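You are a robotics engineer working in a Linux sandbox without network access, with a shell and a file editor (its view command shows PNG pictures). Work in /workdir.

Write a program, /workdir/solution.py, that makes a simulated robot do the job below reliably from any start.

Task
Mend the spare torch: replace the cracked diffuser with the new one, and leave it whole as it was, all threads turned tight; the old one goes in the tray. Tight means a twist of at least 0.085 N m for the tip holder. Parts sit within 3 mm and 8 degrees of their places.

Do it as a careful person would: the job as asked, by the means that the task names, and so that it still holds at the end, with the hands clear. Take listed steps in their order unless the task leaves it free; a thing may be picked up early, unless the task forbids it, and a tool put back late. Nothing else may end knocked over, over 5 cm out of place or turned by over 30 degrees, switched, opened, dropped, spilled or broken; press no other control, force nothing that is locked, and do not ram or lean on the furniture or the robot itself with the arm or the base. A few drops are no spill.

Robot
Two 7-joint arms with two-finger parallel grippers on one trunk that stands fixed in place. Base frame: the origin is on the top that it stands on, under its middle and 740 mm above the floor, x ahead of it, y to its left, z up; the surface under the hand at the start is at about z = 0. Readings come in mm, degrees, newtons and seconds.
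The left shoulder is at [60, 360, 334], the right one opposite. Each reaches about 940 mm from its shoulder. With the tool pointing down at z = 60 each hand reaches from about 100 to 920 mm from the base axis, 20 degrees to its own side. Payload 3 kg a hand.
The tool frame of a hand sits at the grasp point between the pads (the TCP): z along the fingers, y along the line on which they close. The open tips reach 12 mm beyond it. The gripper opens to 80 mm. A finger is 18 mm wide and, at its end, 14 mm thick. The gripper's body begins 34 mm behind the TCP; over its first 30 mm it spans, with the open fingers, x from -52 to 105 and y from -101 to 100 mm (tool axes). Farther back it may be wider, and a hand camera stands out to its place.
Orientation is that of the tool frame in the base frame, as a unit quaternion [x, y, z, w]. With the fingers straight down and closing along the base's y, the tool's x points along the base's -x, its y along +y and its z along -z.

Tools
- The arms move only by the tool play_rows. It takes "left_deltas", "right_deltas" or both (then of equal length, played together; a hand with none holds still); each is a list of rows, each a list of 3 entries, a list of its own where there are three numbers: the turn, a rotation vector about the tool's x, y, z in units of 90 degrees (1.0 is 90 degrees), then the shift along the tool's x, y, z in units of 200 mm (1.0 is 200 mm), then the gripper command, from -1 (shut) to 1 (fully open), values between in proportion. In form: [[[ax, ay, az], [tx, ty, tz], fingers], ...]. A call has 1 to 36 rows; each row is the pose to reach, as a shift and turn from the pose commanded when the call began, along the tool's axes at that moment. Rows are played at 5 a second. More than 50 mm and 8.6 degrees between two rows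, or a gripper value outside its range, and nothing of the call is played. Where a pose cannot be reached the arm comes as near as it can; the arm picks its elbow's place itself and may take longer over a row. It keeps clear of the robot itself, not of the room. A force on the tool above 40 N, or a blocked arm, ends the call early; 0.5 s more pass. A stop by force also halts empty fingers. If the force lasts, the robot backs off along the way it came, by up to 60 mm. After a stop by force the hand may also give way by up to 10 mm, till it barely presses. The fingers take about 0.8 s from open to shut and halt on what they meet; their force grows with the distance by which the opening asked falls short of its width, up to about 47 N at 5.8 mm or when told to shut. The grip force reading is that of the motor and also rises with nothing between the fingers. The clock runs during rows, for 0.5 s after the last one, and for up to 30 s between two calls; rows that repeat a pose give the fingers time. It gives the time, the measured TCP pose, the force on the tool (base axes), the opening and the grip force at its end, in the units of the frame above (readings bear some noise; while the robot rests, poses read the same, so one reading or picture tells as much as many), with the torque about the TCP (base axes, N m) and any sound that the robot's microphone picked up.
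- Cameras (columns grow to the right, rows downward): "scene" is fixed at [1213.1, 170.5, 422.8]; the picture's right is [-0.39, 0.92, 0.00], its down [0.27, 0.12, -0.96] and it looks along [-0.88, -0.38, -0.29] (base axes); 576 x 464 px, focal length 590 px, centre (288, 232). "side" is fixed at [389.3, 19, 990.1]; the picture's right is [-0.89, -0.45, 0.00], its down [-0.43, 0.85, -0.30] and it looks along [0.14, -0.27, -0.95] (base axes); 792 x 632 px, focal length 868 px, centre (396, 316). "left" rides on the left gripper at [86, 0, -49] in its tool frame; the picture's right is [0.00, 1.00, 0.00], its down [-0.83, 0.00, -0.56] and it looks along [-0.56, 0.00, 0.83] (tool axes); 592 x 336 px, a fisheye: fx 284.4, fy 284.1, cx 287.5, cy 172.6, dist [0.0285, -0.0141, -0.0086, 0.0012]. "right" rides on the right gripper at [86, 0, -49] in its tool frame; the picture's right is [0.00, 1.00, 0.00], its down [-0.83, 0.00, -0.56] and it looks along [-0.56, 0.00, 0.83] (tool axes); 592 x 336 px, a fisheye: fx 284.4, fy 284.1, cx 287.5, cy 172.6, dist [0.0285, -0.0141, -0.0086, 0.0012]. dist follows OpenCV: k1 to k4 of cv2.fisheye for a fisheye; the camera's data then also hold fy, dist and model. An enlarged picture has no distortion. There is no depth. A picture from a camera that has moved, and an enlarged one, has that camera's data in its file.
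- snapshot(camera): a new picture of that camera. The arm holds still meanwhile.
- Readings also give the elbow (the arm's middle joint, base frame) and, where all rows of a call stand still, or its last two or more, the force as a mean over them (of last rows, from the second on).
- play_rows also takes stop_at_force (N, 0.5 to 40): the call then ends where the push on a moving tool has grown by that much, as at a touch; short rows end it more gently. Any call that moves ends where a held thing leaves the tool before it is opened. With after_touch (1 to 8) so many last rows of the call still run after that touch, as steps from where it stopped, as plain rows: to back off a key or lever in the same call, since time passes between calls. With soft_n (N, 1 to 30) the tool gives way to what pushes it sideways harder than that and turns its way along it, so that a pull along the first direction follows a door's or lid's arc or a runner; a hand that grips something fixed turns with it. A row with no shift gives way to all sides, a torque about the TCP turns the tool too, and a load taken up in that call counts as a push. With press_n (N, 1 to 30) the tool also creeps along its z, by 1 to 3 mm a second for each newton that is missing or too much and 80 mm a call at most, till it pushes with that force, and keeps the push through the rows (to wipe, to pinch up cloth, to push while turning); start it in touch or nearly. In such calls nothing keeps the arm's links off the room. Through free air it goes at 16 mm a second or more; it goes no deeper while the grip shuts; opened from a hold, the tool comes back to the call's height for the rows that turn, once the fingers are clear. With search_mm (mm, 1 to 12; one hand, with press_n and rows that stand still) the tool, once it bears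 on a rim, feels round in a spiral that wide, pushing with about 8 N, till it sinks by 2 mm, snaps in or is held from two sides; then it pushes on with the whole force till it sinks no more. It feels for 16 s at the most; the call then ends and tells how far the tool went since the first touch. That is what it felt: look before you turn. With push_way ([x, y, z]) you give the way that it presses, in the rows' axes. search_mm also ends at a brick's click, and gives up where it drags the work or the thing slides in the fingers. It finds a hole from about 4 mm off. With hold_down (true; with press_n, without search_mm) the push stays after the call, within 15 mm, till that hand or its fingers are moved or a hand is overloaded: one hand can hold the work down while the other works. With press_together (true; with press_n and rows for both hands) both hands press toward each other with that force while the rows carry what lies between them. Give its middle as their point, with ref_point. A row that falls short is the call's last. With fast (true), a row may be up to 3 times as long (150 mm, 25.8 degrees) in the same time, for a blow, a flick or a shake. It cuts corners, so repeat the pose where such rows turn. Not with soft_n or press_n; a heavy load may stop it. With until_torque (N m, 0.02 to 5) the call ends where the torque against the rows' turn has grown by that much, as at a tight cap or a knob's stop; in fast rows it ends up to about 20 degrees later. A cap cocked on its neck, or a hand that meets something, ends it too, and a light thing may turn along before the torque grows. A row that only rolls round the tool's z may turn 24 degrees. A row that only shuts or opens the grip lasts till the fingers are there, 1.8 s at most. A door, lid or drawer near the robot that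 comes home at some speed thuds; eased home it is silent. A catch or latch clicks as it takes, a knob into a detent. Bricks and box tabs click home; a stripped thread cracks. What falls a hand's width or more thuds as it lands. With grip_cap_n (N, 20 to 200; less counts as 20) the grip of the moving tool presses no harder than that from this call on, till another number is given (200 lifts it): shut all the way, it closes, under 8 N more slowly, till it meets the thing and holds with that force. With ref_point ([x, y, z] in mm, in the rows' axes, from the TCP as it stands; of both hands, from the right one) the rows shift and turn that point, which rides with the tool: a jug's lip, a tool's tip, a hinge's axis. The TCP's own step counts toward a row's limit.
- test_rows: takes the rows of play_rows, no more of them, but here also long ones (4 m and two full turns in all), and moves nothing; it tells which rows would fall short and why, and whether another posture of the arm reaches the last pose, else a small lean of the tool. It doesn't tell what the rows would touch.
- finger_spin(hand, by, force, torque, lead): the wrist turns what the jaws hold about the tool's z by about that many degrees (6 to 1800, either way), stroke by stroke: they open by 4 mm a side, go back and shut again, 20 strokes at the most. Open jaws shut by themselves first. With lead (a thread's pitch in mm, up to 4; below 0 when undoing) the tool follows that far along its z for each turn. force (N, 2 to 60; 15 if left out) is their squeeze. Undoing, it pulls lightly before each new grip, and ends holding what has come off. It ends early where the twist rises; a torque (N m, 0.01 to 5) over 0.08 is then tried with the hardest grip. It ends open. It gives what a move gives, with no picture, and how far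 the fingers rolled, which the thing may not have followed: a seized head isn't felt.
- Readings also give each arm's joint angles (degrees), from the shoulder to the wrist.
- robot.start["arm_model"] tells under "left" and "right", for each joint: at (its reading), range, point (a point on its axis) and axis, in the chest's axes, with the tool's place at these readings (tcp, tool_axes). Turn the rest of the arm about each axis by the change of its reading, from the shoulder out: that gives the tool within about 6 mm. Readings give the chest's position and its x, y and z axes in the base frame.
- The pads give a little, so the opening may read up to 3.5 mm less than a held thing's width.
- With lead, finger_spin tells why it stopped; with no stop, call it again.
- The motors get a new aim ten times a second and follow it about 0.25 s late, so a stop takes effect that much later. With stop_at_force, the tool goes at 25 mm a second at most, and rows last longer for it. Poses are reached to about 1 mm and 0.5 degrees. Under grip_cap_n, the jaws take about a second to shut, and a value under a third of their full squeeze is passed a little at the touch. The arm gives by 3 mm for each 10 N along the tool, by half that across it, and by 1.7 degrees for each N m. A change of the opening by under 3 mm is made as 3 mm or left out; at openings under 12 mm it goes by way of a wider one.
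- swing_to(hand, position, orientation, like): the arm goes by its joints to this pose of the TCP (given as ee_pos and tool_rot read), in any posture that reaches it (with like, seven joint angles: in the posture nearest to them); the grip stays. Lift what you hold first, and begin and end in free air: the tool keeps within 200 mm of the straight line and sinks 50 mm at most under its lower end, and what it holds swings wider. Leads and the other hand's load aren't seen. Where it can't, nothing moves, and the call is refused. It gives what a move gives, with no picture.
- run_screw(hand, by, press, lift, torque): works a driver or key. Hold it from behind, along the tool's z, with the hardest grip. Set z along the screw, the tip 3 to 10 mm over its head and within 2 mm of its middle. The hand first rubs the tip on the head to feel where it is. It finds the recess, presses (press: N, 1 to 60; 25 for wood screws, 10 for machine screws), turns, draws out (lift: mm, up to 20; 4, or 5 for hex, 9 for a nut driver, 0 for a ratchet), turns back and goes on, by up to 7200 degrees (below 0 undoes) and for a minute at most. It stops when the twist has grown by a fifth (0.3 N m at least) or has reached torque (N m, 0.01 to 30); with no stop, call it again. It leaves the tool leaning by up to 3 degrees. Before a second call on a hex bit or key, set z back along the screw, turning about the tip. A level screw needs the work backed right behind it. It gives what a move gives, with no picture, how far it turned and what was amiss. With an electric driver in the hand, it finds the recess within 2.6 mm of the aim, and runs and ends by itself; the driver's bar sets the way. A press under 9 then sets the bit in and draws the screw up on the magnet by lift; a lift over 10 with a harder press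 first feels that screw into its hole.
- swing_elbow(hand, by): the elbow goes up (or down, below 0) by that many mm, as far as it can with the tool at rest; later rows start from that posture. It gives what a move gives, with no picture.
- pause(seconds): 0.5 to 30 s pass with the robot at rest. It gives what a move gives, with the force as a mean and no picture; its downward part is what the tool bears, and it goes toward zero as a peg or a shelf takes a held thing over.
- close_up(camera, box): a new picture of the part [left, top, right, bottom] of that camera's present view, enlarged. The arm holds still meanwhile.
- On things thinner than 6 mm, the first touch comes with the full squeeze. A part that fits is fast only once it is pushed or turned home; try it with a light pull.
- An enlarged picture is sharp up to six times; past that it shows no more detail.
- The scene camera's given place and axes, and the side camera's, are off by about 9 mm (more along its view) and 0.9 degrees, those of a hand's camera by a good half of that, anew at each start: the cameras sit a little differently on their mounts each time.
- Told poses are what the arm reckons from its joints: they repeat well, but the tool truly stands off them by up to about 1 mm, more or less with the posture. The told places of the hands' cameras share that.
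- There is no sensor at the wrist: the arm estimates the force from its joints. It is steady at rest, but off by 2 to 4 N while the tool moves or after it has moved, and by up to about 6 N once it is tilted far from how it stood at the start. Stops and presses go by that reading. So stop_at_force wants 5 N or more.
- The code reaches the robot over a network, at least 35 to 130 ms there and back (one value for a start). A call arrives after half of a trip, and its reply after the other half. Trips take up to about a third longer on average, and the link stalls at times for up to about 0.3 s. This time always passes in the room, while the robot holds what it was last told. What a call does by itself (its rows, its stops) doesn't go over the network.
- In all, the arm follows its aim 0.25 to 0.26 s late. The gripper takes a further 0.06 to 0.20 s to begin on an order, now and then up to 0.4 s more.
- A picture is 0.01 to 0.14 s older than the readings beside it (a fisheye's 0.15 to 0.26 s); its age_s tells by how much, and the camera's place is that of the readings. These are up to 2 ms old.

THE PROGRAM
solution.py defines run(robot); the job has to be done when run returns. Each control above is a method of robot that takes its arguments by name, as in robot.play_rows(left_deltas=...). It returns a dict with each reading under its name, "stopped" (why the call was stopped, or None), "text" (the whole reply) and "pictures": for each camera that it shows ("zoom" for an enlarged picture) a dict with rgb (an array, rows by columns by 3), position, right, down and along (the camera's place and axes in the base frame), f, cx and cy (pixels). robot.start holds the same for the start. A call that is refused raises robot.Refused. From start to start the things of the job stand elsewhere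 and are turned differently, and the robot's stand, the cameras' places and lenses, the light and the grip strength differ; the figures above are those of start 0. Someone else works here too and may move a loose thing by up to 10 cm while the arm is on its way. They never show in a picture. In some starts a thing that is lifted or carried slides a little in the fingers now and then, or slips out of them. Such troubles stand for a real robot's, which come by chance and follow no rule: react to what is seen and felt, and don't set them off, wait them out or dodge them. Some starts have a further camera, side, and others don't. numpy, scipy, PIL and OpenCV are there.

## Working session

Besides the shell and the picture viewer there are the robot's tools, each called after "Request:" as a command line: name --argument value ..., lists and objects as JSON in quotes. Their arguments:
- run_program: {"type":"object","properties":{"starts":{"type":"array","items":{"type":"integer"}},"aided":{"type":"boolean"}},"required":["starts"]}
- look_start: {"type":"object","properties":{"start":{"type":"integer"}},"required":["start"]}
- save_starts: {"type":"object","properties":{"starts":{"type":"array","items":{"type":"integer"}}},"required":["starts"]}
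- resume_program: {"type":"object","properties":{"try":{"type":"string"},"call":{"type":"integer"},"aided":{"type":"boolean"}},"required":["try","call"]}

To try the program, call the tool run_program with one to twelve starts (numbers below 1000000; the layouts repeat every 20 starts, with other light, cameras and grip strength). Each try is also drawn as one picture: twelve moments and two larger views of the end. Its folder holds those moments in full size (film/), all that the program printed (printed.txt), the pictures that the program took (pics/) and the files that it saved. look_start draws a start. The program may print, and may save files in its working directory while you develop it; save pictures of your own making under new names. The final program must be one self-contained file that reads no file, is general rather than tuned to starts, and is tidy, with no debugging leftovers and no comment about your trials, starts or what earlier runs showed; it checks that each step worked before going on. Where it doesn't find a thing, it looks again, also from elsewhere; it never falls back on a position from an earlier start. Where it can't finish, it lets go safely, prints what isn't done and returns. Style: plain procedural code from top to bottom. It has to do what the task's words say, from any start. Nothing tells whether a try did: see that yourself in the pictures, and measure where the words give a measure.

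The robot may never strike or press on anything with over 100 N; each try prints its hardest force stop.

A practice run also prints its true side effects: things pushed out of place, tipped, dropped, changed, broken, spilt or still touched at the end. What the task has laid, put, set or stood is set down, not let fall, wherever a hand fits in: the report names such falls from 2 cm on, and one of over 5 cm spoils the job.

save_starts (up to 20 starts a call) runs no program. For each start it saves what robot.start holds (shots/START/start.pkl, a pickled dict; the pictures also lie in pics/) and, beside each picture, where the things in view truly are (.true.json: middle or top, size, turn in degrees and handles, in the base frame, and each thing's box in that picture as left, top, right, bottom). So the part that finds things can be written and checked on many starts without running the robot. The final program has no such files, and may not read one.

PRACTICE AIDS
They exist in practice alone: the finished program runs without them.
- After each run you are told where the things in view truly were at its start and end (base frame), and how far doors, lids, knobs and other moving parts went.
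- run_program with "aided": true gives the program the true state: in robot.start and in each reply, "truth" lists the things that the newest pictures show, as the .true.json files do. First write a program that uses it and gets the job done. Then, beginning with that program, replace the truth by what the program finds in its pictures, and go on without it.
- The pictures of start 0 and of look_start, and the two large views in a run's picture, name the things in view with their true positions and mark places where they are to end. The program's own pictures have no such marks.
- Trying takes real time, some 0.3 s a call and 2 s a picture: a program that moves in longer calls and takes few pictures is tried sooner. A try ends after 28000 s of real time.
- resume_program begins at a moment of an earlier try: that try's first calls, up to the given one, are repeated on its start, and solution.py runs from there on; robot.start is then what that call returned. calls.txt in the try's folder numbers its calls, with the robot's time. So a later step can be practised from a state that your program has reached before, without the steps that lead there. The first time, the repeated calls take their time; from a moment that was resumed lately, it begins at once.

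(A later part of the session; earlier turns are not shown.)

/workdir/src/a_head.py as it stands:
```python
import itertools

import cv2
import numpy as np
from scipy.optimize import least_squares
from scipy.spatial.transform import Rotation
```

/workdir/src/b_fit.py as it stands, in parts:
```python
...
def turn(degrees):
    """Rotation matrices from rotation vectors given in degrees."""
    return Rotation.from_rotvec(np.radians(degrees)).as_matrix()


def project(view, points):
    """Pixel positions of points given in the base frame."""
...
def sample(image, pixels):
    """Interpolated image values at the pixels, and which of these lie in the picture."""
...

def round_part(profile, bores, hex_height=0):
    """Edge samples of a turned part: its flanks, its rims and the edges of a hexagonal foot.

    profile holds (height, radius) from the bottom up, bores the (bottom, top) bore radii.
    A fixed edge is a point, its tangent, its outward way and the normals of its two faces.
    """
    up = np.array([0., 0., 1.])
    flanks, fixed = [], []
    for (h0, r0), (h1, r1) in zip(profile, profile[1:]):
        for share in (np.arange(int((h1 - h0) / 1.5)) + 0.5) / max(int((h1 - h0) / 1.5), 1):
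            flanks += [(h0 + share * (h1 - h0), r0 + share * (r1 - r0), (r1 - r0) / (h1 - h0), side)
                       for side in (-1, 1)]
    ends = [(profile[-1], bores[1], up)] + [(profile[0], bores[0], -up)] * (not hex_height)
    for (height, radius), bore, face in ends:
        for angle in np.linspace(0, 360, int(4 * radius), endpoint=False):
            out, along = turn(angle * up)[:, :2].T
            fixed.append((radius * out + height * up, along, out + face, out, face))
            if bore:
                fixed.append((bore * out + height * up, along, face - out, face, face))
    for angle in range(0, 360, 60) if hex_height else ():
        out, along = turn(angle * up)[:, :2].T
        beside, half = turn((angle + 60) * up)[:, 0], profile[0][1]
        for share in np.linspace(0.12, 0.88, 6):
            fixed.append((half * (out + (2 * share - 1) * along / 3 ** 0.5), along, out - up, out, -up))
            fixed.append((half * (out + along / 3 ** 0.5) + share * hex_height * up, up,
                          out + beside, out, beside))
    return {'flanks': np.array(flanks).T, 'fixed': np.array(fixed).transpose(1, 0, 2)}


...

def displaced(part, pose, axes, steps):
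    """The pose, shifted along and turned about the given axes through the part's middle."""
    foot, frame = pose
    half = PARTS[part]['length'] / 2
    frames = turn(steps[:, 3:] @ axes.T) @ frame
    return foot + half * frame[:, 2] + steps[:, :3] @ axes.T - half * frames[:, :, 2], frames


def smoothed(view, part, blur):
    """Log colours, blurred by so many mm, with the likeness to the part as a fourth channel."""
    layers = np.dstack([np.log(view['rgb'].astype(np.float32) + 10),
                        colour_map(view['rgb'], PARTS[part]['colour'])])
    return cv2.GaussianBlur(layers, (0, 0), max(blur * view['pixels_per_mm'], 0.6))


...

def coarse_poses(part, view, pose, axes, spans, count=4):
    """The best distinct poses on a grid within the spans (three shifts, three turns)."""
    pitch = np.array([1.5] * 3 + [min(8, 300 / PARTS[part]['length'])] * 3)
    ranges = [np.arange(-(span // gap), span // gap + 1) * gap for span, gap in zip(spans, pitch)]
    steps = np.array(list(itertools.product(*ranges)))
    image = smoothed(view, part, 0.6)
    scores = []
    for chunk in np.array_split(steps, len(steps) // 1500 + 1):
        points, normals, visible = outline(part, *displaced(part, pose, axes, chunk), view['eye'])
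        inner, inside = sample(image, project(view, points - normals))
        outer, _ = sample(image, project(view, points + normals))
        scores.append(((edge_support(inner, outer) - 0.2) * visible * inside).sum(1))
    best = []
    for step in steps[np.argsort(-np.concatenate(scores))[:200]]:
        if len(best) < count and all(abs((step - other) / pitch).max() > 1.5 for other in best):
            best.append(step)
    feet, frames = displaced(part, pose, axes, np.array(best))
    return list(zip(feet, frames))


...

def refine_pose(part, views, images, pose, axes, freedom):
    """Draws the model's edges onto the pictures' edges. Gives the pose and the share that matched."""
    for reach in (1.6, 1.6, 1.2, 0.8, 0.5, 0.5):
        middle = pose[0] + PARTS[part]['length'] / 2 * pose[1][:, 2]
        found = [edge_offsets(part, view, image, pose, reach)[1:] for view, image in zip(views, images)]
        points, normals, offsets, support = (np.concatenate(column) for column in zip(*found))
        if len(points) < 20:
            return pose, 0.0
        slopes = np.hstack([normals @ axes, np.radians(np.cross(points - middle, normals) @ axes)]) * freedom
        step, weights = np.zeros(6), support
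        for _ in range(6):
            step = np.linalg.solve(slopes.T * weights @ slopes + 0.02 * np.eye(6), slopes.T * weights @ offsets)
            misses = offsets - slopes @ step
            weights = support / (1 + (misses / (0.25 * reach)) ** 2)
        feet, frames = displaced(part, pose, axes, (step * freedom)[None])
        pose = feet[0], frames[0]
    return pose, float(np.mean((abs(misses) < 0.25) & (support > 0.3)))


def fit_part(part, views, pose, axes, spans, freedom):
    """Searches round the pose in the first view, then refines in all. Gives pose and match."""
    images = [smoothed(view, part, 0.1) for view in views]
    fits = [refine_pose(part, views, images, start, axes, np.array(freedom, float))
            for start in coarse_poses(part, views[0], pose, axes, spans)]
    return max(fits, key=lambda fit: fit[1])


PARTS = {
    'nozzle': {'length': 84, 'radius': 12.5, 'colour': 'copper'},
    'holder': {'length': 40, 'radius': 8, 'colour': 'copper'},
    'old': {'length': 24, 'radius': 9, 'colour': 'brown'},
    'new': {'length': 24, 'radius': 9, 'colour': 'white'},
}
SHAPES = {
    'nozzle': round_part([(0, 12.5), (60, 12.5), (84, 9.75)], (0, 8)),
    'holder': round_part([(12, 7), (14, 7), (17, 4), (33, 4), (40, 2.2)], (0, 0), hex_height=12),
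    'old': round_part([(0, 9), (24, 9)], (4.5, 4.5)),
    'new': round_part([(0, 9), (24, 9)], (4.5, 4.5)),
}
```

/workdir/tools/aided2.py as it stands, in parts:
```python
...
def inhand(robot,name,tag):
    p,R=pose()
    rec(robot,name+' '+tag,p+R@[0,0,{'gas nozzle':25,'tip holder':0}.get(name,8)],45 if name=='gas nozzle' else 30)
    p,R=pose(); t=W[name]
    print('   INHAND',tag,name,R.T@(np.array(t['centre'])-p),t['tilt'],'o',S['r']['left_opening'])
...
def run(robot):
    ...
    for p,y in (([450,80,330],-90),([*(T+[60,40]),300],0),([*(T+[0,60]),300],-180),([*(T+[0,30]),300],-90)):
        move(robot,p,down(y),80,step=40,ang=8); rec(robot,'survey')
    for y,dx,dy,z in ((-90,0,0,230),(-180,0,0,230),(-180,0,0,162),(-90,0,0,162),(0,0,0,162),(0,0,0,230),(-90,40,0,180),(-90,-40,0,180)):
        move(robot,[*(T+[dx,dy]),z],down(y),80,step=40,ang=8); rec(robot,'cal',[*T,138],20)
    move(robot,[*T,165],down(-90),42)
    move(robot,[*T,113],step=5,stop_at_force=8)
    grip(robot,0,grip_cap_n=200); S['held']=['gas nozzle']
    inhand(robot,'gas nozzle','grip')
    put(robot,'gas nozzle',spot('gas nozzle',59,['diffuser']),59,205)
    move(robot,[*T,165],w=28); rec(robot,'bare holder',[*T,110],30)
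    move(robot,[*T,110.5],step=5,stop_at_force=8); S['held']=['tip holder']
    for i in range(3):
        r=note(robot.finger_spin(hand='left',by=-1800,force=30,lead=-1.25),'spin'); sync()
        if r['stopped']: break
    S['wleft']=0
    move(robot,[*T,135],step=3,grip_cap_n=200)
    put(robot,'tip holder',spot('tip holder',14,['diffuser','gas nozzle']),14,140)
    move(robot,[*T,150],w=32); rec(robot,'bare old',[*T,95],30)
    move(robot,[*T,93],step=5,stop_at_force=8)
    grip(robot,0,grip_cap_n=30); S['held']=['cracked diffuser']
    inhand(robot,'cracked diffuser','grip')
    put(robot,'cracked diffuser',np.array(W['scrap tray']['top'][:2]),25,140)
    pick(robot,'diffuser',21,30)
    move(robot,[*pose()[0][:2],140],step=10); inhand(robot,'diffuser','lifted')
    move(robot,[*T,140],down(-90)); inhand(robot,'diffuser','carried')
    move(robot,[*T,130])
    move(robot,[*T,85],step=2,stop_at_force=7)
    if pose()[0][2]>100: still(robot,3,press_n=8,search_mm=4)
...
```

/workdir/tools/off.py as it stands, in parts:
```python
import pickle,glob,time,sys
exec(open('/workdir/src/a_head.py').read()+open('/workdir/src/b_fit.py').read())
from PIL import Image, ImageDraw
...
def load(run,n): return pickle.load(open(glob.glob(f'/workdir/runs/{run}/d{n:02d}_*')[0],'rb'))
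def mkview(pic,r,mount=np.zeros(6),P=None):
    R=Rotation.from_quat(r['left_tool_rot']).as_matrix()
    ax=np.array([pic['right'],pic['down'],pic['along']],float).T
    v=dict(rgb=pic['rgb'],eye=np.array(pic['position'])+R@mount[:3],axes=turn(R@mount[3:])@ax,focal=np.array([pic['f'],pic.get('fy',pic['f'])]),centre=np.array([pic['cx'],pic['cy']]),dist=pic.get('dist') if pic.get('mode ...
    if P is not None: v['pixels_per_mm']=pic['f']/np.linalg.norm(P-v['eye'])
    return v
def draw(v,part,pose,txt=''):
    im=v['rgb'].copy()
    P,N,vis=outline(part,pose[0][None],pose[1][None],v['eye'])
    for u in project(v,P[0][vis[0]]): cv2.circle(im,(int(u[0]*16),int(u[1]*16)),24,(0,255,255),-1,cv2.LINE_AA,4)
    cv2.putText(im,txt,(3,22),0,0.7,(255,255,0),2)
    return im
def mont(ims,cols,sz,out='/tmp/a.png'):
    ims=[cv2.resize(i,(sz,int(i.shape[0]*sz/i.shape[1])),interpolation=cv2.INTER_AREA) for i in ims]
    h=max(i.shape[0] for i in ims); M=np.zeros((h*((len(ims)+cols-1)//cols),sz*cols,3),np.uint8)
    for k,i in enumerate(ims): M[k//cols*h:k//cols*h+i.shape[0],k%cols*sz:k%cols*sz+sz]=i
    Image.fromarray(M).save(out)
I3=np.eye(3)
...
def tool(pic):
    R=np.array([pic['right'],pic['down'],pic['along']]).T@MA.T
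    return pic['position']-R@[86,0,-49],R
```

View /tmp/a.png

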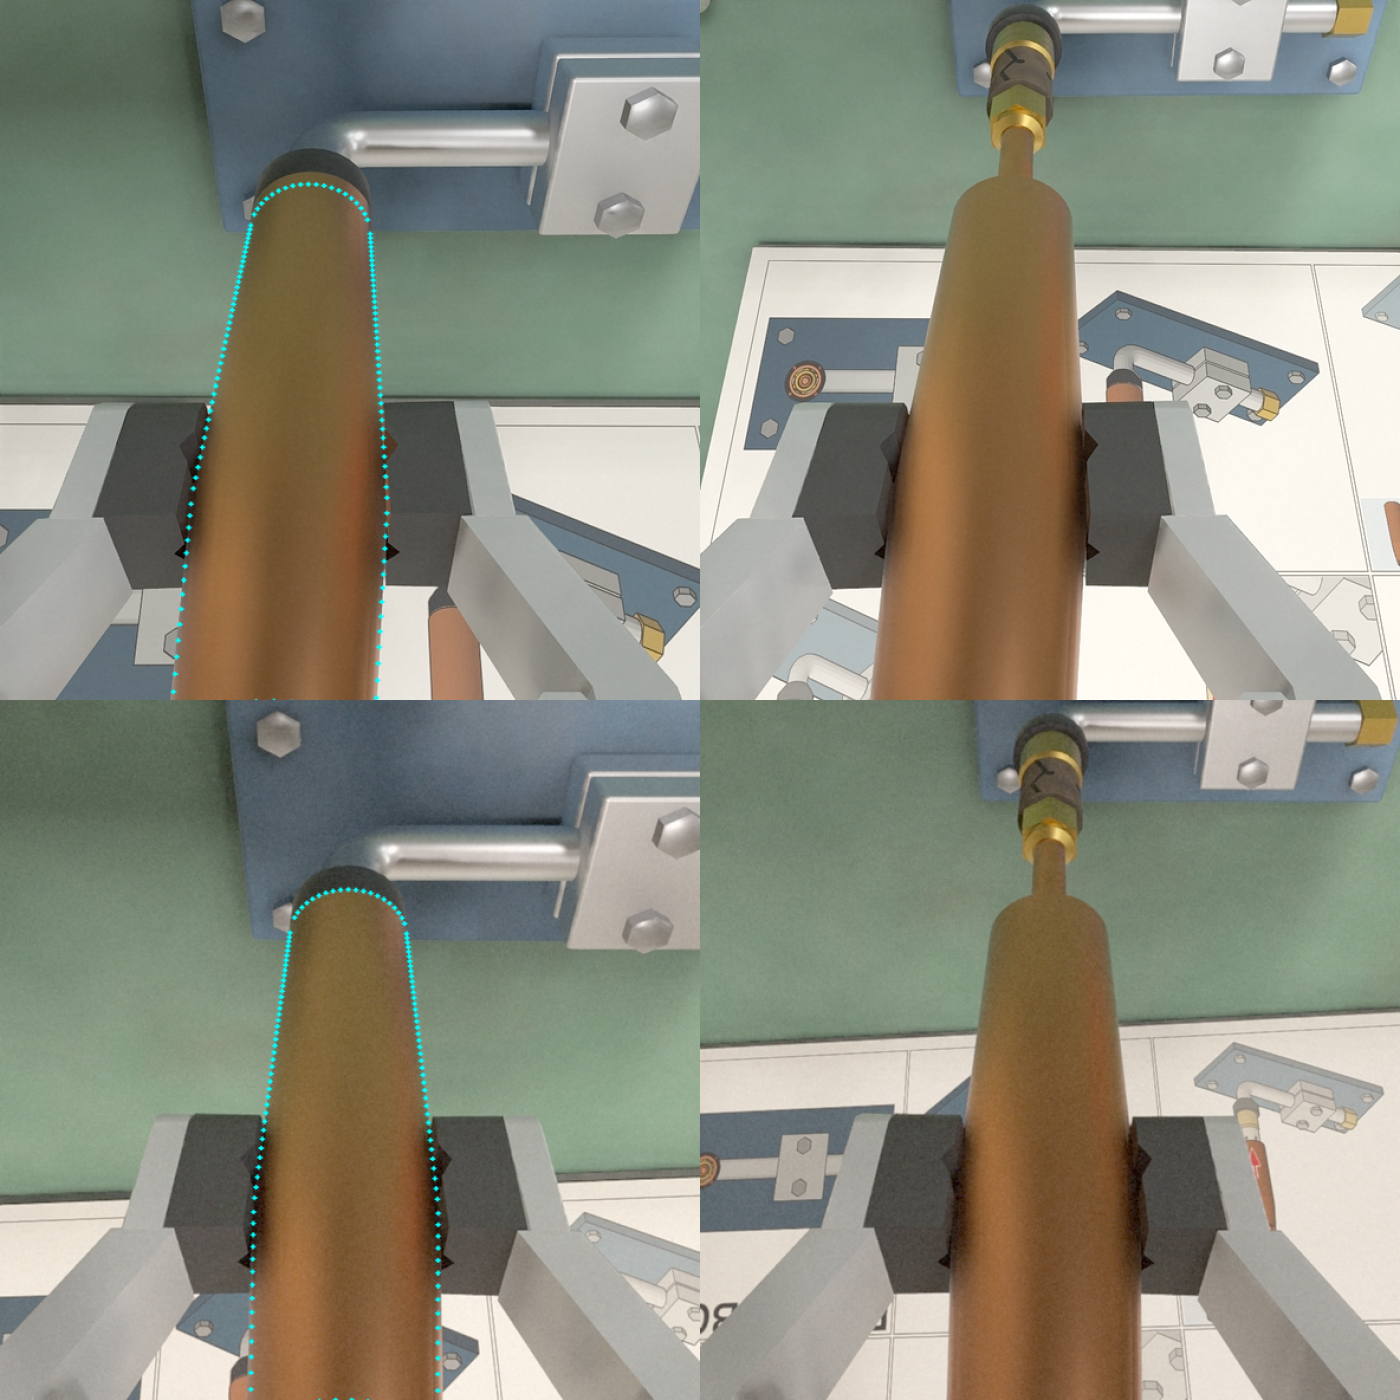

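```bash
cd /workdir && for s in 1 2 4 5 6 7; do echo == $s; grep -h INHAND runs/012_start$s/printed.txt | awk '{$1="";print}' | sed 's/gas nozzle/N/;s/tip holder/H/;s/cracked diffuser/O/;s/diffuser/D/' | tr -s ' ' | tr '\n' ';' ; echo; grep -h "MOVED\|left the" runs/012_start$s/printed.txt | cut -c1-200; done
```

```text
== 1
 grip N [ 0.18 -0.17 16.7 ] 0 o 24.7; lifted N [ 0.18 0.13 16. ] 1 o 24.7; carried N [-0.05 -0. 16.8 ] 1 o 24.7; lifted H [ 0.15 0.65 -5.99] 1 o 13.4; carried H [-0.12 0.29 -5.3 ] 1 o 13.4; grip O [ 0.14 -0.09 8.9 ] 0 o 17.3; lifted O [0.44 0.31 8.7 ] 0 o 17.3; carried O [-0.52 -0.1 8.5 ] 0 o 17.3; grip D [1.08 0.29 8. ] 0 o 17.3; lifted D [0.67 0.39 8.2 ] 0 o 17.3; carried D [ 0.53 -0.42 8. ] 0 o 17.3; grip H [-0.77 0.39 -5.7 ] 0 o 13.2; lifted H [-0.77 -0.5 -5.3 ] 0 o 13.2; carried H [-1.27 -0.31 -5.51] 0 o 13.2; on stud H [-0.5 -0.3 -5.9] 0 o 13.2; grip N [-0.3 -0.15 17.1 ] 0 o 24.7; lifted N [-0.8 -0.85 16.7 ] 0 o 24.7; carried N [-0.4 -0.45 17.5 ] 0 o 24.7; on N [-1.08 0.17 17.21] 1 o 24.7;
== 2
 grip N [ 0. 0.75 16.6 ] 1 o 24.6; lifted N [-0.3 0.65 16.2 ] 1 o 24.6; carried N [-0.1 0.05 16.3 ] 1 o 24.6; lifted H [ 0. -0.6 -6. ] 1 o 13.3; carried H [-0.11 0.5 -5.7 ] 1 o 13.3; grip O [ 0.52 -0. 8.8 ] 0 o 17.4; lifted O [0.32 0.2 8.4 ] 0 o 17.4; carried O [0.81 0.06 9.2 ] 0 o 17.4; grip D [0.71 0.07 8.4 ] 0 o 17.3; lifted D [0.87 0.3 9. ] 0 o 17.3; carried D [0.96 0.61 8. ] 0 o 17.3; grip H [-0.31 0.63 -6.5 ] 0 o 13.3; lifted H [-0.3 0.62 -6.1 ] 0 o 13.3; carried H [-0.2 0.72 -6.3 ] 0 o 13.3; on stud H [-0.61 0.61 -6.4 ] 0 o 13.3; grip N [-0.15 0.15 17.1 ] 0 o 24.6; lifted N [-0.05 0.45 17. ] 0 o 24.6; carried N [ 0.5 0.15 16.9 ] 0 o 24.6; on N [ 0.78 0.03 16.91] 1 o 24.6;
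== 4
 grip N [ 0.75 -0. 17.8 ] 1 o 24.6; lifted N [ 0.29 0.7 31.8 ] 1 o 23.2; carried N [-4.91 0.12 31.81] 15 o 23.2; lifted H [-0.62 -0.1 -3.4 ] 0 o 13.2; carried H [ 0.4 0.11 -3.7 ] 0 o 13.2; grip O [0.1 0.48 8.8 ] 0 o 17.4; lifted O [0.19 0.88 9. ] 0 o 17.4; carried O [ 0.34 -0.29 9.3 ] 0 o 16.9; grip D [ 0.14 -0.12 8.8 ] 0 o 16.9; lifted D [0.01 0.08 9.1 ] 0 o 16.9; carried D [-0.4 0.28 8.3 ] 0 o 16.9; grip H [ 0.61 1.08 -5.9 ] 1 o 13.2; lifted H [ 1.21 0.48 -5.8 ] 1 o 13.2; carried H [ 1.11 -0.02 -3.6 ] 0 o 13.2; on stud H [ 0.79 0.4 -3.7 ] 0 o 13.2; grip N [-0.27 0.32 17. ] 0 o 24.4; lifted N [-0.47 0.92 16.7 ] 0 o 24.4; carried N [-0.49 0.95 16.49] 0 o 23.9; on N [-0.04 0.81 15.9 ] 2 o 23.9;
== 5
 grip N [ 0.25 -0.3 17. ] 0 o 24.8; lifted N [ 0.55 0. 16.8 ] 1 o 24.8; carried N [ 0.47 0.08 17.6 ] 1 o 24.8; lifted H [-0.06 0.42 -1.8 ] 0 o 13.5; carried H [0.29 0.6 0.9 ] 1 o 13.2; grip O [ 1.21 -0.41 8.4 ] 0 o 17.5; lifted O [ 1.81 -0.41 8.7 ] 0 o 17.5; carried O [ 1.87 -0.61 8.51] 0 o 17.5; grip D [-1.25 -0.17 9.21] 0 o 17.5; lifted D [-1.22 -0.62 8.91] 0 o 17.5; carried D [-1.08 0.52 9.1 ] 0 o 17.5; grip H [-0.3 -0.62 -5.8 ] 0 o 13.5; lifted H [ 0.2 0.11 110.9 ] 0 o 0.0; carried H [ 80.57 -100.25 115.8 ] 0 o 0.0; on stud H [ 72.35 -102.05 96.79] 0 o 0.0; grip N [ 0.3 0.05 16.5 ] 0 o 24.8; lifted N [ 1.1 -0.7 37. ] 1 o 22.4; carried N [ 0.4 -1. 37.2] 1 o 22.4; on N [ 0.39 0.13 38.3 ] 1 o 22.4;
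[move[324.6  -9.7 135. ]] t=236.9 p=[324.2, -9.2, 134.9] yaw=-89.9 z=[-0.16 -0.  ] F=[0.6, 0.6, -0.1] T=[0.03, -0.08, -0.16] o=0.0 g=26.7 stop=stopped in row 13 (left hand): the held thing left the to
== 6
 grip N [ 0.75 -0.05 17.5 ] 0 o 24.6; lifted N [ 0.58 -0.12 17. ] 1 o 24.6; carried N [ 0.25 -0.35 17.4 ] 1 o 24.6; lifted H [ 0.12 0.55 -4.39] 1 o 13.5; carried H [-0.4 -0.71 -3.9 ] 1 o 13.5; grip O [-0.11 -0.39 8.8 ] 0 o 17.3; lifted O [-0.31 0.21 8.9 ] 0 o 17.3; carried O [-0.08 -0.55 8.6 ] 1 o 17.3; grip D [0.09 0.01 9.2 ] 0 o 17.3; lifted D [ 0.19 -0.19 8.7 ] 0 o 17.3; carried D [-1. -0.6 8.5] 0 o 17.3; grip H [ 0.7 0.1 -6.5] 0 o 13.2; lifted H [ 0.51 -0.31 -5.9 ] 0 o 13.2; carried H [ 1.11 0.09 -6.3 ] 0 o 13.2; on stud H [ 0.37 -0.19 -6.3 ] 0 o 13.2; grip N [ 0.82 0.22 17.1 ] 0 o 24.6; lifted N [ 0.42 0.02 16.6 ] 0 o 24.6; carried N [ 0.1 -0. 17.6] 0 o 24.6; on N [ 0.88 0.36 16.7 ] 1 o 24.6;
== 7
 grip N [ 0.52 -0.42 17. ] 0 o 24.6; lifted N [ 0.22 0.38 16.9 ] 1 o 24.6; carried N [ 0.32 -0.62 16.5 ] 1 o 24.6; lifted H [-0.27 -0.18 1.5 ] 0 o 14.3; carried H [-0.6 -0.31 1.5 ] 1 o 14.3; grip O [0. 0.08 8.7 ] 0 o 17.3; lifted O [ 0. -0.02 8.3 ] 0 o 17.3; carried O [ 0.28 -0.2 8.5 ] 0 o 17.3; grip D [-0.3 -0.14 10.1 ] 0 o 17.3; lifted D [-0.5 0.16 10.1 ] 0 o 17.3; carried D [-0.54 -0.28 9.6 ] 0 o 17.3; grip H [-0.31 0.01 -5.9 ] 0 o 13.2; lifted H [-0.2 -0.28 -5.8 ] 0 o 13.2; carried H [-0.29 0.11 -5.4 ] 0 o 13.2; on stud H [-0.4 -0.18 -5.8 ] 0 o 13.2; grip N [-0.05 0. 17. ] 1 o 24.6; lifted N [ 0.05 -0.3 17.1 ] 1 o 24.6; carried N [ 0.75 0.7 16.6 ] 1 o 24.6; on N [ 1.3 0.06 16. ] 2 o 24.6;
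```

```bash
cd /workdir && python - <<'E'
s=open('src/b_fit.py').read()
a=s.index('def displaced('); b=s.index('def smoothed(')
s=s[:a]+'''def nearest_on_axis(pose, point):
    foot, frame = pose
    return foot + (point - foot) @ frame[:, 2] * frame[:, 2]


def displaced(pose, pivot, steps):
    """The pose after each step: shifts along the part's own axes, and turns about the pivot."""
    foot, frame = pose
    pivot = nearest_on_axis(pose, pivot)
    frames = frame @ turn(steps[:, 3:])
    slide = (foot - pivot) @ frame[:, 2] + steps[:, 2:3]
    return pivot + steps[:, :2] @ frame[:, :2].T + slide * frames[:, :, 2], frames


'''+s[b:]
s=s.replace('def coarse_poses(part, view, pose, axes, spans','def coarse_poses(part, view, pose, pivot, spans')
s=s.replace('displaced(part, pose, axes,','displaced(pose, pivot,')
s=s.replace('def refine_pose(part, views, images, pose, axes, freedom)','def refine_pose(part, views, images, pose, pivot, freedom)')
s=s.replace("        middle = pose[0] + PARTS[part]['length'] / 2 * pose[1][:, 2]\n","")
s=s.replace("        slopes = np.hstack([normals @ axes, np.radians(np.cross(points - middle, normals) @ axes)]) * freedom\n","        levers = np.radians(np.cross(points - nearest_on_axis(pose, pivot), normals))\n        slopes = np.hstack([normals @ pose[1], levers @ pose[1]]) * freedom\n")
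s=s.replace('def fit_part(part, views, pose, axes,','def fit_part(part, views, pose, pivot,').replace('start, axes, np.array','start, pivot, np.array').replace('views[0], pose, axes, spans','views[0], pose, pivot, spans')
s=s.replace("(84, 9.75)","(84, 10)")
open('src/b_fit.py','w').write(s)
E
cat >> tools/off.py <<'E'
def mouth():
    PARTS['mouth']=dict(length=1.6,radius=10,colour='copper')
    SHAPES['mouth']=round_part([(0,10.17),(1.6,10)],(0,8)); SHAPES['mouth']['fixed']=SHAPES['mouth']['fixed'][:,:80]
def calib(run,ns):
  mouth(); obs=[]
  for n in ns:
    pic,r,W=load(run,n); T=np.array(W['gas nozzle']['centre'][:2]+[136.4])
    v=mkview(pic,r,P=T)
    pose,q=fit_part('mouth',[v],(T,I3),T,[12,12,12,0,0,0],[1,1,1,1,1,0])
    p,R=tool(pic); obs.append((pic['position'],R,R.T@(pose[0]+1.6*pose[1][:,2]-pic['position']),R.T@pose[1][:,2]))
  def pts(x): return np.array([p+R@(x[:3]+turn(x[3:6])@c) for p,R,c,a in obs])
  def axs(x): return np.array([R@turn(x[3:6])@a for p,R,c,a in obs])
  res=lambda x: np.r_[(pts(x)-[*x[6:8],138]).ravel(),57.3*axs(x)[:,:2].ravel()]
  x=least_squares(res,np.r_[np.zeros(6),T[:2]]).x
  return x,np.sqrt(np.mean((pts(x)-[*x[6:8],138])**2))
E
cat > /tmp/t6.py <<'E'
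exec(open('/workdir/tools/off.py').read())
M={}
for s in (1,2,4,5,6,7):
    M[s],e=calib(f'012_start{s}',range(5,13)); print(s,M[s],e)
pickle.dump(M,open('/workdir/tools/mounts.pkl','wb'))
ims=[]
for s,n in ((1,17),(2,17),(1,37),(2,34)):
    pic,r,W=load(f'012_start{s}',n); c=np.array(W['tip holder']['centre'],float); v=mkview(pic,r,M[s][:6],P=c)
    pose,q=fit_part('holder',[v],(c-[0,0,20],turn([0,0,0])),c,[3,3,1.5,0,0,30],[1,1,1,.1,.1,1])
    print(pose[0]-c,pose[1][:,0],q,W['tip holder']['yaw'])
    v['rgb']=(255*(v['rgb']/255)**.7).astype(np.uint8)
    ims.append(draw(v,'holder',pose))
mont(ims,2,700)
E
python /tmp/t6.py
```

```text
1 [ -4.41   7.27   3.16  -0.4    0.36   0.14 425.37 -89.16] 0.675066011731785
2 [  0.11   1.06   3.51   0.43  -0.19   0.04 424.48 -90.79] 0.6967567086517502
4 [ -3.95  -0.83  -1.71   0.45   0.46   0.72 423.38 -90.42] 0.6377254827971446
5 [ -3.56   4.35  -2.54   0.05  -0.07   0.17 425.46 -90.48] 0.278392644752701
6 [  7.05   0.14 -10.58  -0.54  -0.59  -0.06 424.1  -88.76] 0.43983258958527
7 [ -4.25  -2.14   4.88   0.38  -0.26   0.03 424.43 -90.05] 0.3716662527113093
[  0.54   0.81 -19.73] [ 1.  0. -0.] 1.0 -180.0
[  0.07  -0.06 -19.86] [ 1.    0.01 -0.  ] 0.9852941176470589 -180.0
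[  0.47  -0.09 -21.02] [ 1. -0. -0.] 1.0 180.0
[ -0.76  -1.18 -19.02] [ 1. -0.  0.] 1.0 180.0
```

View /tmp/a.png

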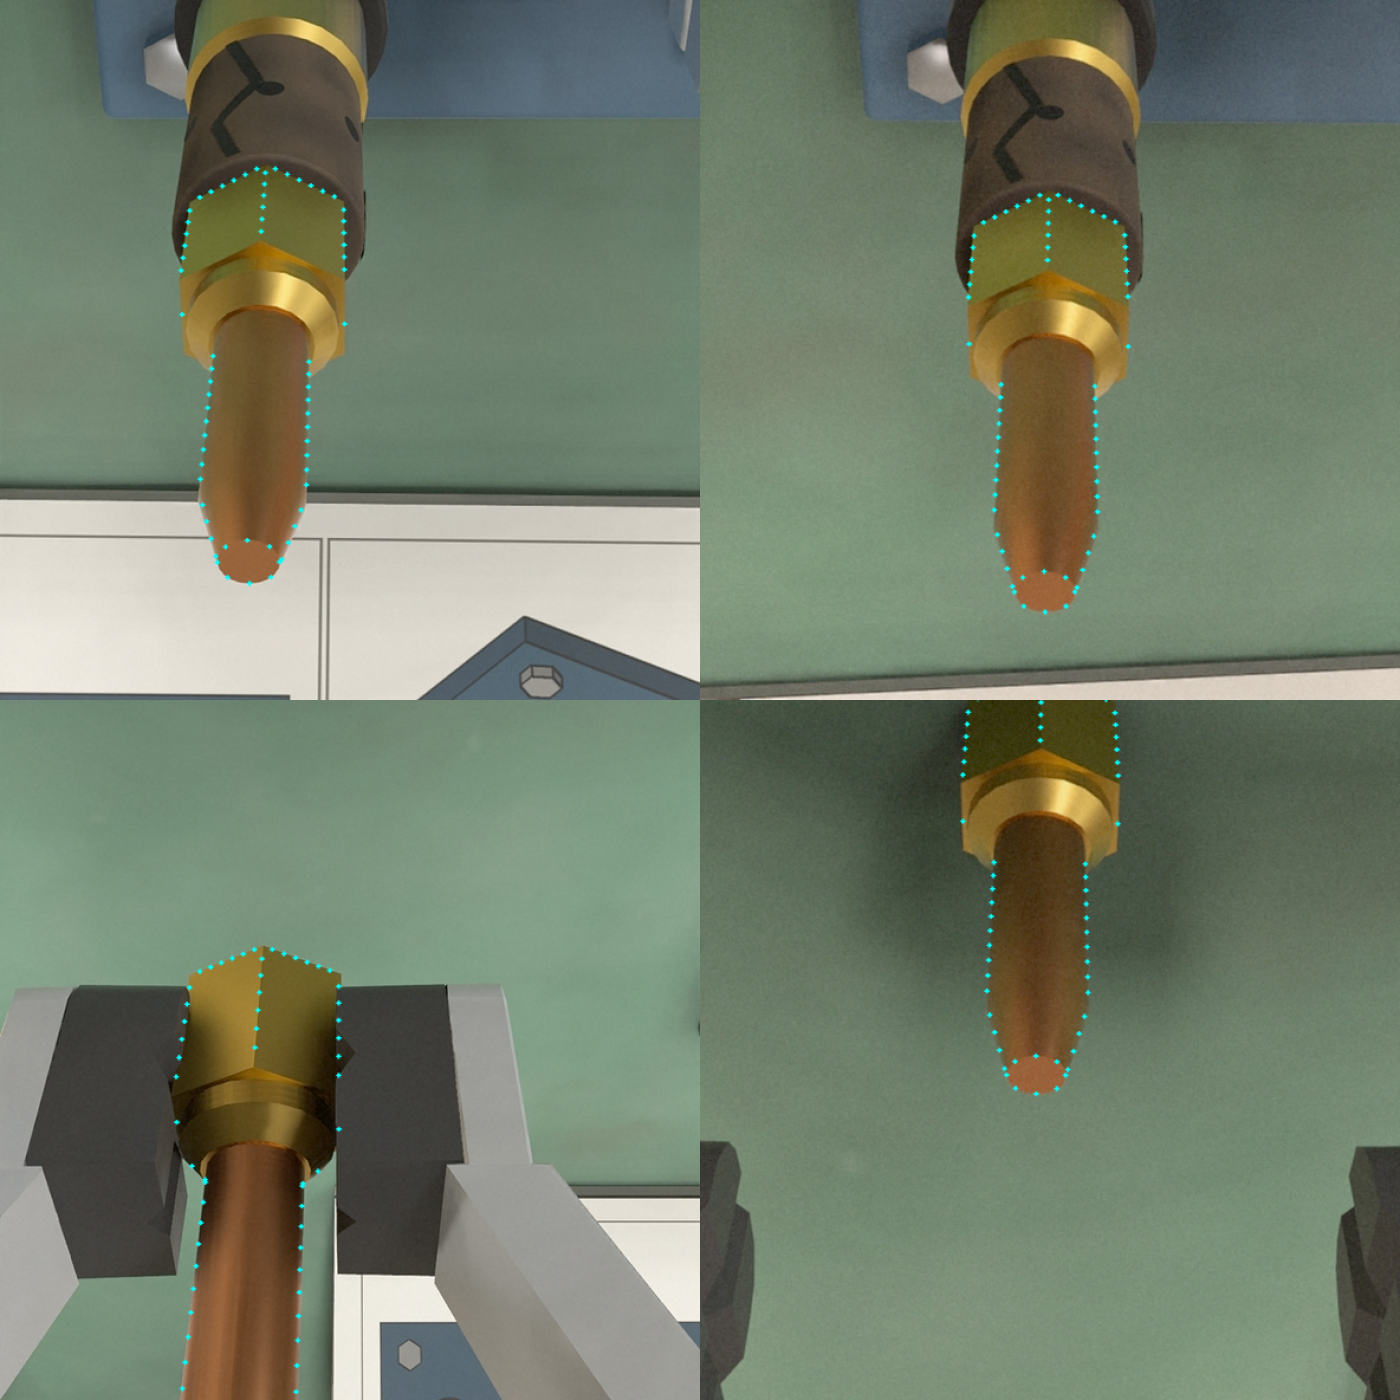

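```bash
cd /workdir && python - <<'E'
s=open('src/b_fit.py').read()
s=s.replace("""            fixed.append((half * (out + (2 * share - 1) * along / 3 ** 0.5), along, out - up, out, -up))
""","""            spot = half * (out + (2 * share - 1) * along / 3 ** 0.5)
            fixed.append((spot, along, out - up, out, -up))
            fixed.append((spot + hex_height * up, along, out + up, out, out))
""").replace("beside, half = turn((angle + 60) * up)[:, 0], profile[0][1]","beside = turn((angle + 60) * up)[:, 0]")
s=s.replace("def round_part(profile, bores, hex_height=0):","def round_part(profile, bores, hexagon=(0, 0)):").replace("    flanks, fixed = [], []\n","    flanks, fixed = [], []\n    hex_height, half = hexagon\n")
s=s.replace("round_part([(12, 7), (14, 7), (17, 4), (33, 4), (40, 2.2)], (0, 0), hex_height=12)","round_part([(18, 4), (33, 4), (40, 2.2)], (0, 0), hexagon=(12, 7))")
open('src/b_fit.py','w').write(s)
E
cat > /tmp/t7.py <<'E'
exec(open('/workdir/tools/off.py').read())
M=pickle.load(open('/workdir/tools/mounts.pkl','rb'))
NM={'nozzle':('gas nozzle',59),'holder':('tip holder',14),'old':('cracked diffuser',21),'new':('diffuser',21)}
for part,ns in (('nozzle',(14,15,45,46)),('holder',(18,19,37,38)),('new',(30,31)),('old',(23,24))):
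  for s in M:
    for n in ns:
        pic,r,W=load(f'012_start{s}',n); p,R=tool(pic); name,g=NM[part]
        v=mkview(pic,r,M[s][:6],P=p+R@[0,0,g/3]); t=time.time()
        spans={'nozzle':[0,1.5,24,0,25,0],'holder':[1.5,1.5,9,0,24,0]}.get(part,[3,1.5,12,0,32,0])
        pose,q=fit_part(part,[v],(p+R@[0,0,g],R@np.diag([-1,1,-1.])),p,spans,[.05 if part=='nozzle' else 1,1,1,.2,1,part=='holder'])
        c=np.array(W[name]['centre']); L=PARTS[part]['length']; a=R.T@pose[1][:,2]
        print(part,s,n,'mid',R.T@(pose[0]+L/2*pose[1][:,2]-p),'true',R.T@(c-r['left_ee_pos']),'tilt',a[:2]*57.3,W[name]['tilt'],'q %.2f %.1fs'%(q,time.time()-t))
E
python /tmp/t7.py
```

```text
nozzle 1 14 mid [-3.06 -0.78 28.27] true [ 0.17  0.16 16.  ] tilt [ 6.77 -0.87] 1 q 0.70 0.3s
nozzle 1 15 mid [-3.7  -0.78 29.33] true [-0.03  0.01 16.8 ] tilt [ 7.72 -1.17] 1 q 0.64 0.2s
nozzle 1 45 mid [-3.26 -1.11 28.58] true [-0.8  -0.84 16.7 ] tilt [ 7.03 -0.09] 0 q 0.65 0.2s
nozzle 1 46 mid [-2.99 -0.88 27.79] true [-0.4  -0.43 17.5 ] tilt [ 6.65 -0.42] 0 q 0.65 0.2s
nozzle 2 14 mid [-5.86  0.49 34.83] true [-0.26  0.62 16.2 ] tilt [ 9.97 -0.34] 1 q 0.73 0.2s
nozzle 2 15 mid [-6.64  0.59 35.15] true [-0.06  0.02 16.3 ] tilt [11.03 -0.85] 1 q 0.77 0.2s
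nozzle 2 45 mid [-2.86  0.19 27.45] true [-0.03  0.42 17.  ] tilt [ 6.98 -1.06] 0 q 0.80 0.2s
nozzle 2 46 mid [-4.47  0.54 34.23] true [ 0.53  0.17 16.9 ] tilt [ 8.08 -0.53] 0 q 0.73 0.2s
nozzle 4 14 mid [ 0.16 -0.69 32.04] true [ 0.3  0.7 31.8] tilt [-0.84  0.77] 1 q 0.81 0.2s
nozzle 4 15 mid [-11.74  -0.32  32.37] true [-4.9   0.17 31.82] tilt [19.52  0.52] 15 q 0.73 0.3s
nozzle 4 45 mid [-6.53  0.19 37.41] true [-0.42  0.94 16.7 ] tilt [10.46 -0.23] 0 q 0.61 0.3s
nozzle 4 46 mid [-2.28 -0.44 21.74] true [-0.41  0.94 16.5 ] tilt [ 7.03 -0.12] 0 q 0.66 0.2s
nozzle 5 14 mid [-0.77  0.04 20.92] true [ 0.58 -0.   16.8 ] tilt [2.53 0.21] 1 q 0.70 0.3s
nozzle 5 15 mid [-0.58  0.18 20.26] true [ 0.48  0.08 17.6 ] tilt [2.23 0.36] 1 q 0.75 0.3s
nozzle 5 45 mid [ 0.28 -0.47 36.72] true [ 1.09 -0.8  37.  ] tilt [-0.34  1.33] 1 q 0.85 0.3s
nozzle 5 46 mid [ 0.24 -0.49 36.76] true [ 0.42 -0.98 37.2 ] tilt [-0.44  1.31] 1 q 0.82 0.3s
nozzle 6 14 mid [-1.08 -0.57 16.81] true [ 0.56 -0.14 17.  ] tilt [ 2.83 -0.1 ] 1 q 0.89 0.3s
nozzle 6 15 mid [-1.89 -0.5  15.8 ] true [ 0.27 -0.36 17.4 ] tilt [ 5.39 -0.32] 1 q 0.84 0.3s
nozzle 6 45 mid [-0.6  -0.56 16.26] true [ 0.43  0.03 16.6 ] tilt [ 1.43 -0.1 ] 0 q 0.88 0.3s
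nozzle 6 46 mid [-0.87 -0.59 22.14] true [ 0.13  0.02 17.6 ] tilt [2.83 0.06] 0 q 0.84 0.3s
nozzle 7 14 mid [-1.43 -0.1  23.85] true [ 0.22  0.4  16.9 ] tilt [ 4.9  -0.71] 1 q 0.70 0.3s
nozzle 7 15 mid [-2.2  -0.04 25.91] true [ 0.34 -0.62 16.5 ] tilt [ 6.   -1.05] 1 q 0.71 0.2s
nozzle 7 45 mid [-1.89  0.37 25.83] true [ 0.05 -0.27 17.1 ] tilt [ 5.49 -0.79] 1 q 0.66 0.2s
nozzle 7 46 mid [-6.24  0.07 37.89] true [ 0.75  0.72 16.6 ] tilt [10.07 -0.04] 1 q 0.56 0.2s
holder 1 18 mid [ 0.23 -0.52 -6.24] true [ 0.14  0.65 -5.99] tilt [-2.94 -0.37] 1 q 0.62 0.1s
holder 1 19 mid [-1.01 -0.54 -1.78] true [-0.11  0.29 -5.3 ] tilt [13.43  0.86] 1 q 0.63 0.1s
holder 1 37 mid [-2.21 -0.61 -0.14] true [-0.77 -0.51 -5.3 ] tilt [15.56  1.8 ] 0 q 0.62 0.1s
holder 1 38 mid [-1.5  -0.48 -1.79] true [-1.28 -0.31 -5.5 ] tilt [12.91  0.8 ] 0 q 0.58 0.1s
holder 2 18 mid [-3.52 -0.02  2.5 ] true [-0.   -0.61 -6.  ] tilt [22.7   0.62] 1 q 0.66 0.1s
holder 2 19 mid [-1.43  0.04 -1.43] true [-0.12  0.5  -5.7 ] tilt [15.41 -0.24] 1 q 0.70 0.1s
holder 2 37 mid [-3.99  0.15 -0.66] true [-0.31  0.62 -6.1 ] tilt [17.59  0.47] 0 q 0.68 0.1s
holder 2 38 mid [-4.25  0.11  1.  ] true [-0.22  0.72 -6.3 ] tilt [20.67  0.18] 0 q 0.70 0.1s
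holder 4 18 mid [-1.07 -0.37 -1.22] true [-0.62 -0.1  -3.4 ] tilt [ 7.94 -0.04] 0 q 0.57 0.1s
holder 4 19 mid [-0.34 -0.41 -4.24] true [ 0.39  0.11 -3.7 ] tilt [-2.72 -0.41] 0 q 0.62 0.1s
holder 4 37 mid [-1.17 -0.25 -0.19] true [ 1.19  0.47 -5.8 ] tilt [15.31 -0.64] 1 q 0.61 0.1s
holder 4 38 mid [-0.95 -0.32 -5.43] true [ 1.1  -0.02 -3.6 ] tilt [14.35 -0.74] 0 q 0.70 0.1s
holder 5 18 mid [-0.33  0.28 -4.92] true [-0.07  0.42 -1.8 ] tilt [18.52  1.21] 0 q 0.63 0.1s
holder 5 19 mid [-2.35  0.04 -0.38] true [0.3 0.6 0.9] tilt [8.31 0.41] 1 q 0.60 0.1s
holder 5 37 mid [ -1.74   3.71 -14.94] true [  0.14  -0.02 110.9 ] tilt [-14.97   0.09] 0 q 0.09 0.1s
holder 5 38 mid [ 3.64 -2.35  1.57] true [  80.65 -100.61  115.45] tilt [-23.12   0.01] 0 q 0.07 0.1s
holder 6 18 mid [-1.24 -0.48 -4.17] true [ 0.11  0.56 -4.39] tilt [-1.92  0.15] 1 q 0.71 0.1s
holder 6 19 mid [-1.55 -0.5  -6.06] true [-0.4  -0.71 -3.9 ] tilt [15.02  0.5 ] 1 q 0.73 0.1s
holder 6 37 mid [-2.39 -0.74 -7.26] true [ 0.51 -0.3  -5.9 ] tilt [9.35 0.29] 0 q 0.73 0.1s
holder 6 38 mid [-3.01 -0.64 -6.85] true [ 1.1  0.1 -6.3] tilt [ 7.36 -0.2 ] 0 q 0.75 0.2s
holder 7 18 mid [0.26 0.07 0.37] true [-0.27 -0.17  1.5 ] tilt [ 0.2  -0.03] 0 q 0.92 0.1s
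holder 7 19 mid [ 0.12 -0.05  0.51] true [-0.6  -0.31  1.5 ] tilt [0.09 0.  ] 1 q 0.96 0.1s
holder 7 37 mid [-3.1   0.18  0.12] true [-0.21 -0.28 -5.8 ] tilt [17.38 -1.05] 0 q 0.65 0.1s
holder 7 38 mid [-2.93  0.12 -1.54] true [-0.29  0.1  -5.4 ] tilt [12.33 -0.77] 0 q 0.66 0.1s
new 1 30 mid [ 0.39 -0.46  8.54] true [0.67 0.4  8.2 ] tilt [-0.43  0.26] 0 q 0.76 0.3s
new 1 31 mid [ 0.57 -0.47  8.43] true [ 0.54 -0.42  8.  ] tilt [-0.4   0.45] 0 q 0.81 0.3s
new 2 30 mid [-0.38  0.14  8.63] true [0.88 0.31 9.  ] tilt [-0.97  0.15] 0 q 0.69 0.3s
new 2 31 mid [-0.4   0.12  8.66] true [0.99 0.6  8.  ] tilt [-0.94  0.09] 0 q 0.69 0.3s
new 4 30 mid [-1.33 -0.36  8.94] true [0.05 0.08 9.1 ] tilt [-0.86  0.13] 0 q 0.75 0.4s
new 4 31 mid [-1.38 -0.41  8.98] true [-0.39  0.28  8.3 ] tilt [-0.73 -0.06] 0 q 0.73 0.3s
new 5 30 mid [-1.83 -0.01  9.54] true [-1.22 -0.62  8.91] tilt [-0.85  0.3 ] 0 q 0.66 0.3s
new 5 31 mid [-1.72  0.09  9.47] true [-1.06  0.52  9.1 ] tilt [-0.93  0.28] 0 q 0.71 0.3s
new 6 30 mid [-1.03 -0.52  9.4 ] true [ 0.2  -0.19  8.7 ] tilt [-0.79 -0.17] 0 q 0.76 0.3s
new 6 31 mid [-0.78 -0.54  9.21] true [-1.  -0.6  8.5] tilt [-0.56 -0.22] 0 q 0.74 0.3s
new 7 30 mid [-0.86  0.22  9.81] true [-0.5   0.14 10.1 ] tilt [-1.23 -0.46] 0 q 0.69 0.3s
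new 7 31 mid [-1.24  0.14 10.08] true [-0.53 -0.26  9.61] tilt [-0.61 -0.23] 0 q 0.69 0.3s
old 1 23 mid [-0.12 -0.54  9.28] true [0.43 0.33 8.7 ] tilt [-0.61 -0.19] 0 q 0.85 0.3s
old 1 24 mid [-0.23 -0.59  9.37] true [-0.52 -0.1   8.5 ] tilt [-0.46 -0.32] 0 q 0.94 0.3s
old 2 23 mid [-0.44  0.12  9.29] true [0.33 0.21 8.4 ] tilt [-0.73  0.05] 0 q 0.90 0.3s
old 2 24 mid [-0.5   0.11  9.33] true [0.83 0.08 9.2 ] tilt [-0.55 -0.14] 0 q 0.92 0.4s
old 4 23 mid [-1.07 -0.43  9.28] true [0.21 0.89 9.  ] tilt [-0.44 -0.05] 0 q 0.89 0.3s
old 4 24 mid [-1.14 -0.41  9.55] true [ 0.35 -0.26  9.3 ] tilt [-0.21 -0.38] 0 q 0.92 0.3s
old 5 23 mid [0.63 0.03 8.47] true [ 1.81 -0.42  8.7 ] tilt [-0.17 -0.14] 0 q 0.90 0.4s
old 5 24 mid [0.54 0.   8.52] true [ 1.86 -0.61  8.51] tilt [ 0.02 -0.16] 0 q 0.92 0.3s
old 6 23 mid [-0.56 -0.61  9.04] true [-0.31  0.22  8.9 ] tilt [-0.19 -0.44] 0 q 0.91 0.4s
old 6 24 mid [-0.57 -0.61  9.02] true [-0.07 -0.54  8.6 ] tilt [ 0.15 -0.75] 1 q 0.91 0.3s
old 7 23 mid [-0.55 -0.    8.74] true [-0.01 -0.02  8.3 ] tilt [-0.29  0.09] 0 q 0.90 0.3s
old 7 24 mid [-0.56 -0.    8.77] true [ 0.29 -0.19  8.5 ] tilt [-0.18 -0.03] 0 q 0.92 0.3s
```

```bash
cd /workdir && sed -i 's/for angle in range(0, 360, 60) if hex_height/for angle in range(30, 390, 60) if hex_height/' src/b_fit.py && cat > /tmp/t8.py <<'E'
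exec(open('/workdir/tools/off.py').read())
M=pickle.load(open('/workdir/tools/mounts.pkl','rb'))
ims=[]
for s,n in ((1,14),(1,15),(2,14),(2,15),(2,46),(4,45),(6,15),(7,46)):
    pic,r,W=load(f'012_start{s}',n); p,R=tool(pic)
    v=mkview(pic,r,M[s][:6],P=p+R@[0,0,20])
    foot=p+R@[0,0,59]; F=R@np.diag([-1,1,-1.]); e=(v['eye']-foot)@F
    h=np.arange(0,70,.15); rho=np.hypot(*e[:2])
    for side in (-1,1):
        a=np.arctan2(e[1],e[0])+side*np.arccos(12.5/rho); n_=np.array([np.cos(a),np.sin(a),0])
        o=np.arange(-4,3,.08)
        P=foot+((12.5+o)[None,:,None]*n_+h[:,None,None]*[0,0,1])@F.T
        im,_=sample(v['rgb'],project(v,P))
        ims.append((255*(im/255)**.6).astype(np.uint8)[:,::side].copy())
mont(ims,16,95)
E
python /tmp/t8.py
```

```text
(no output)
```

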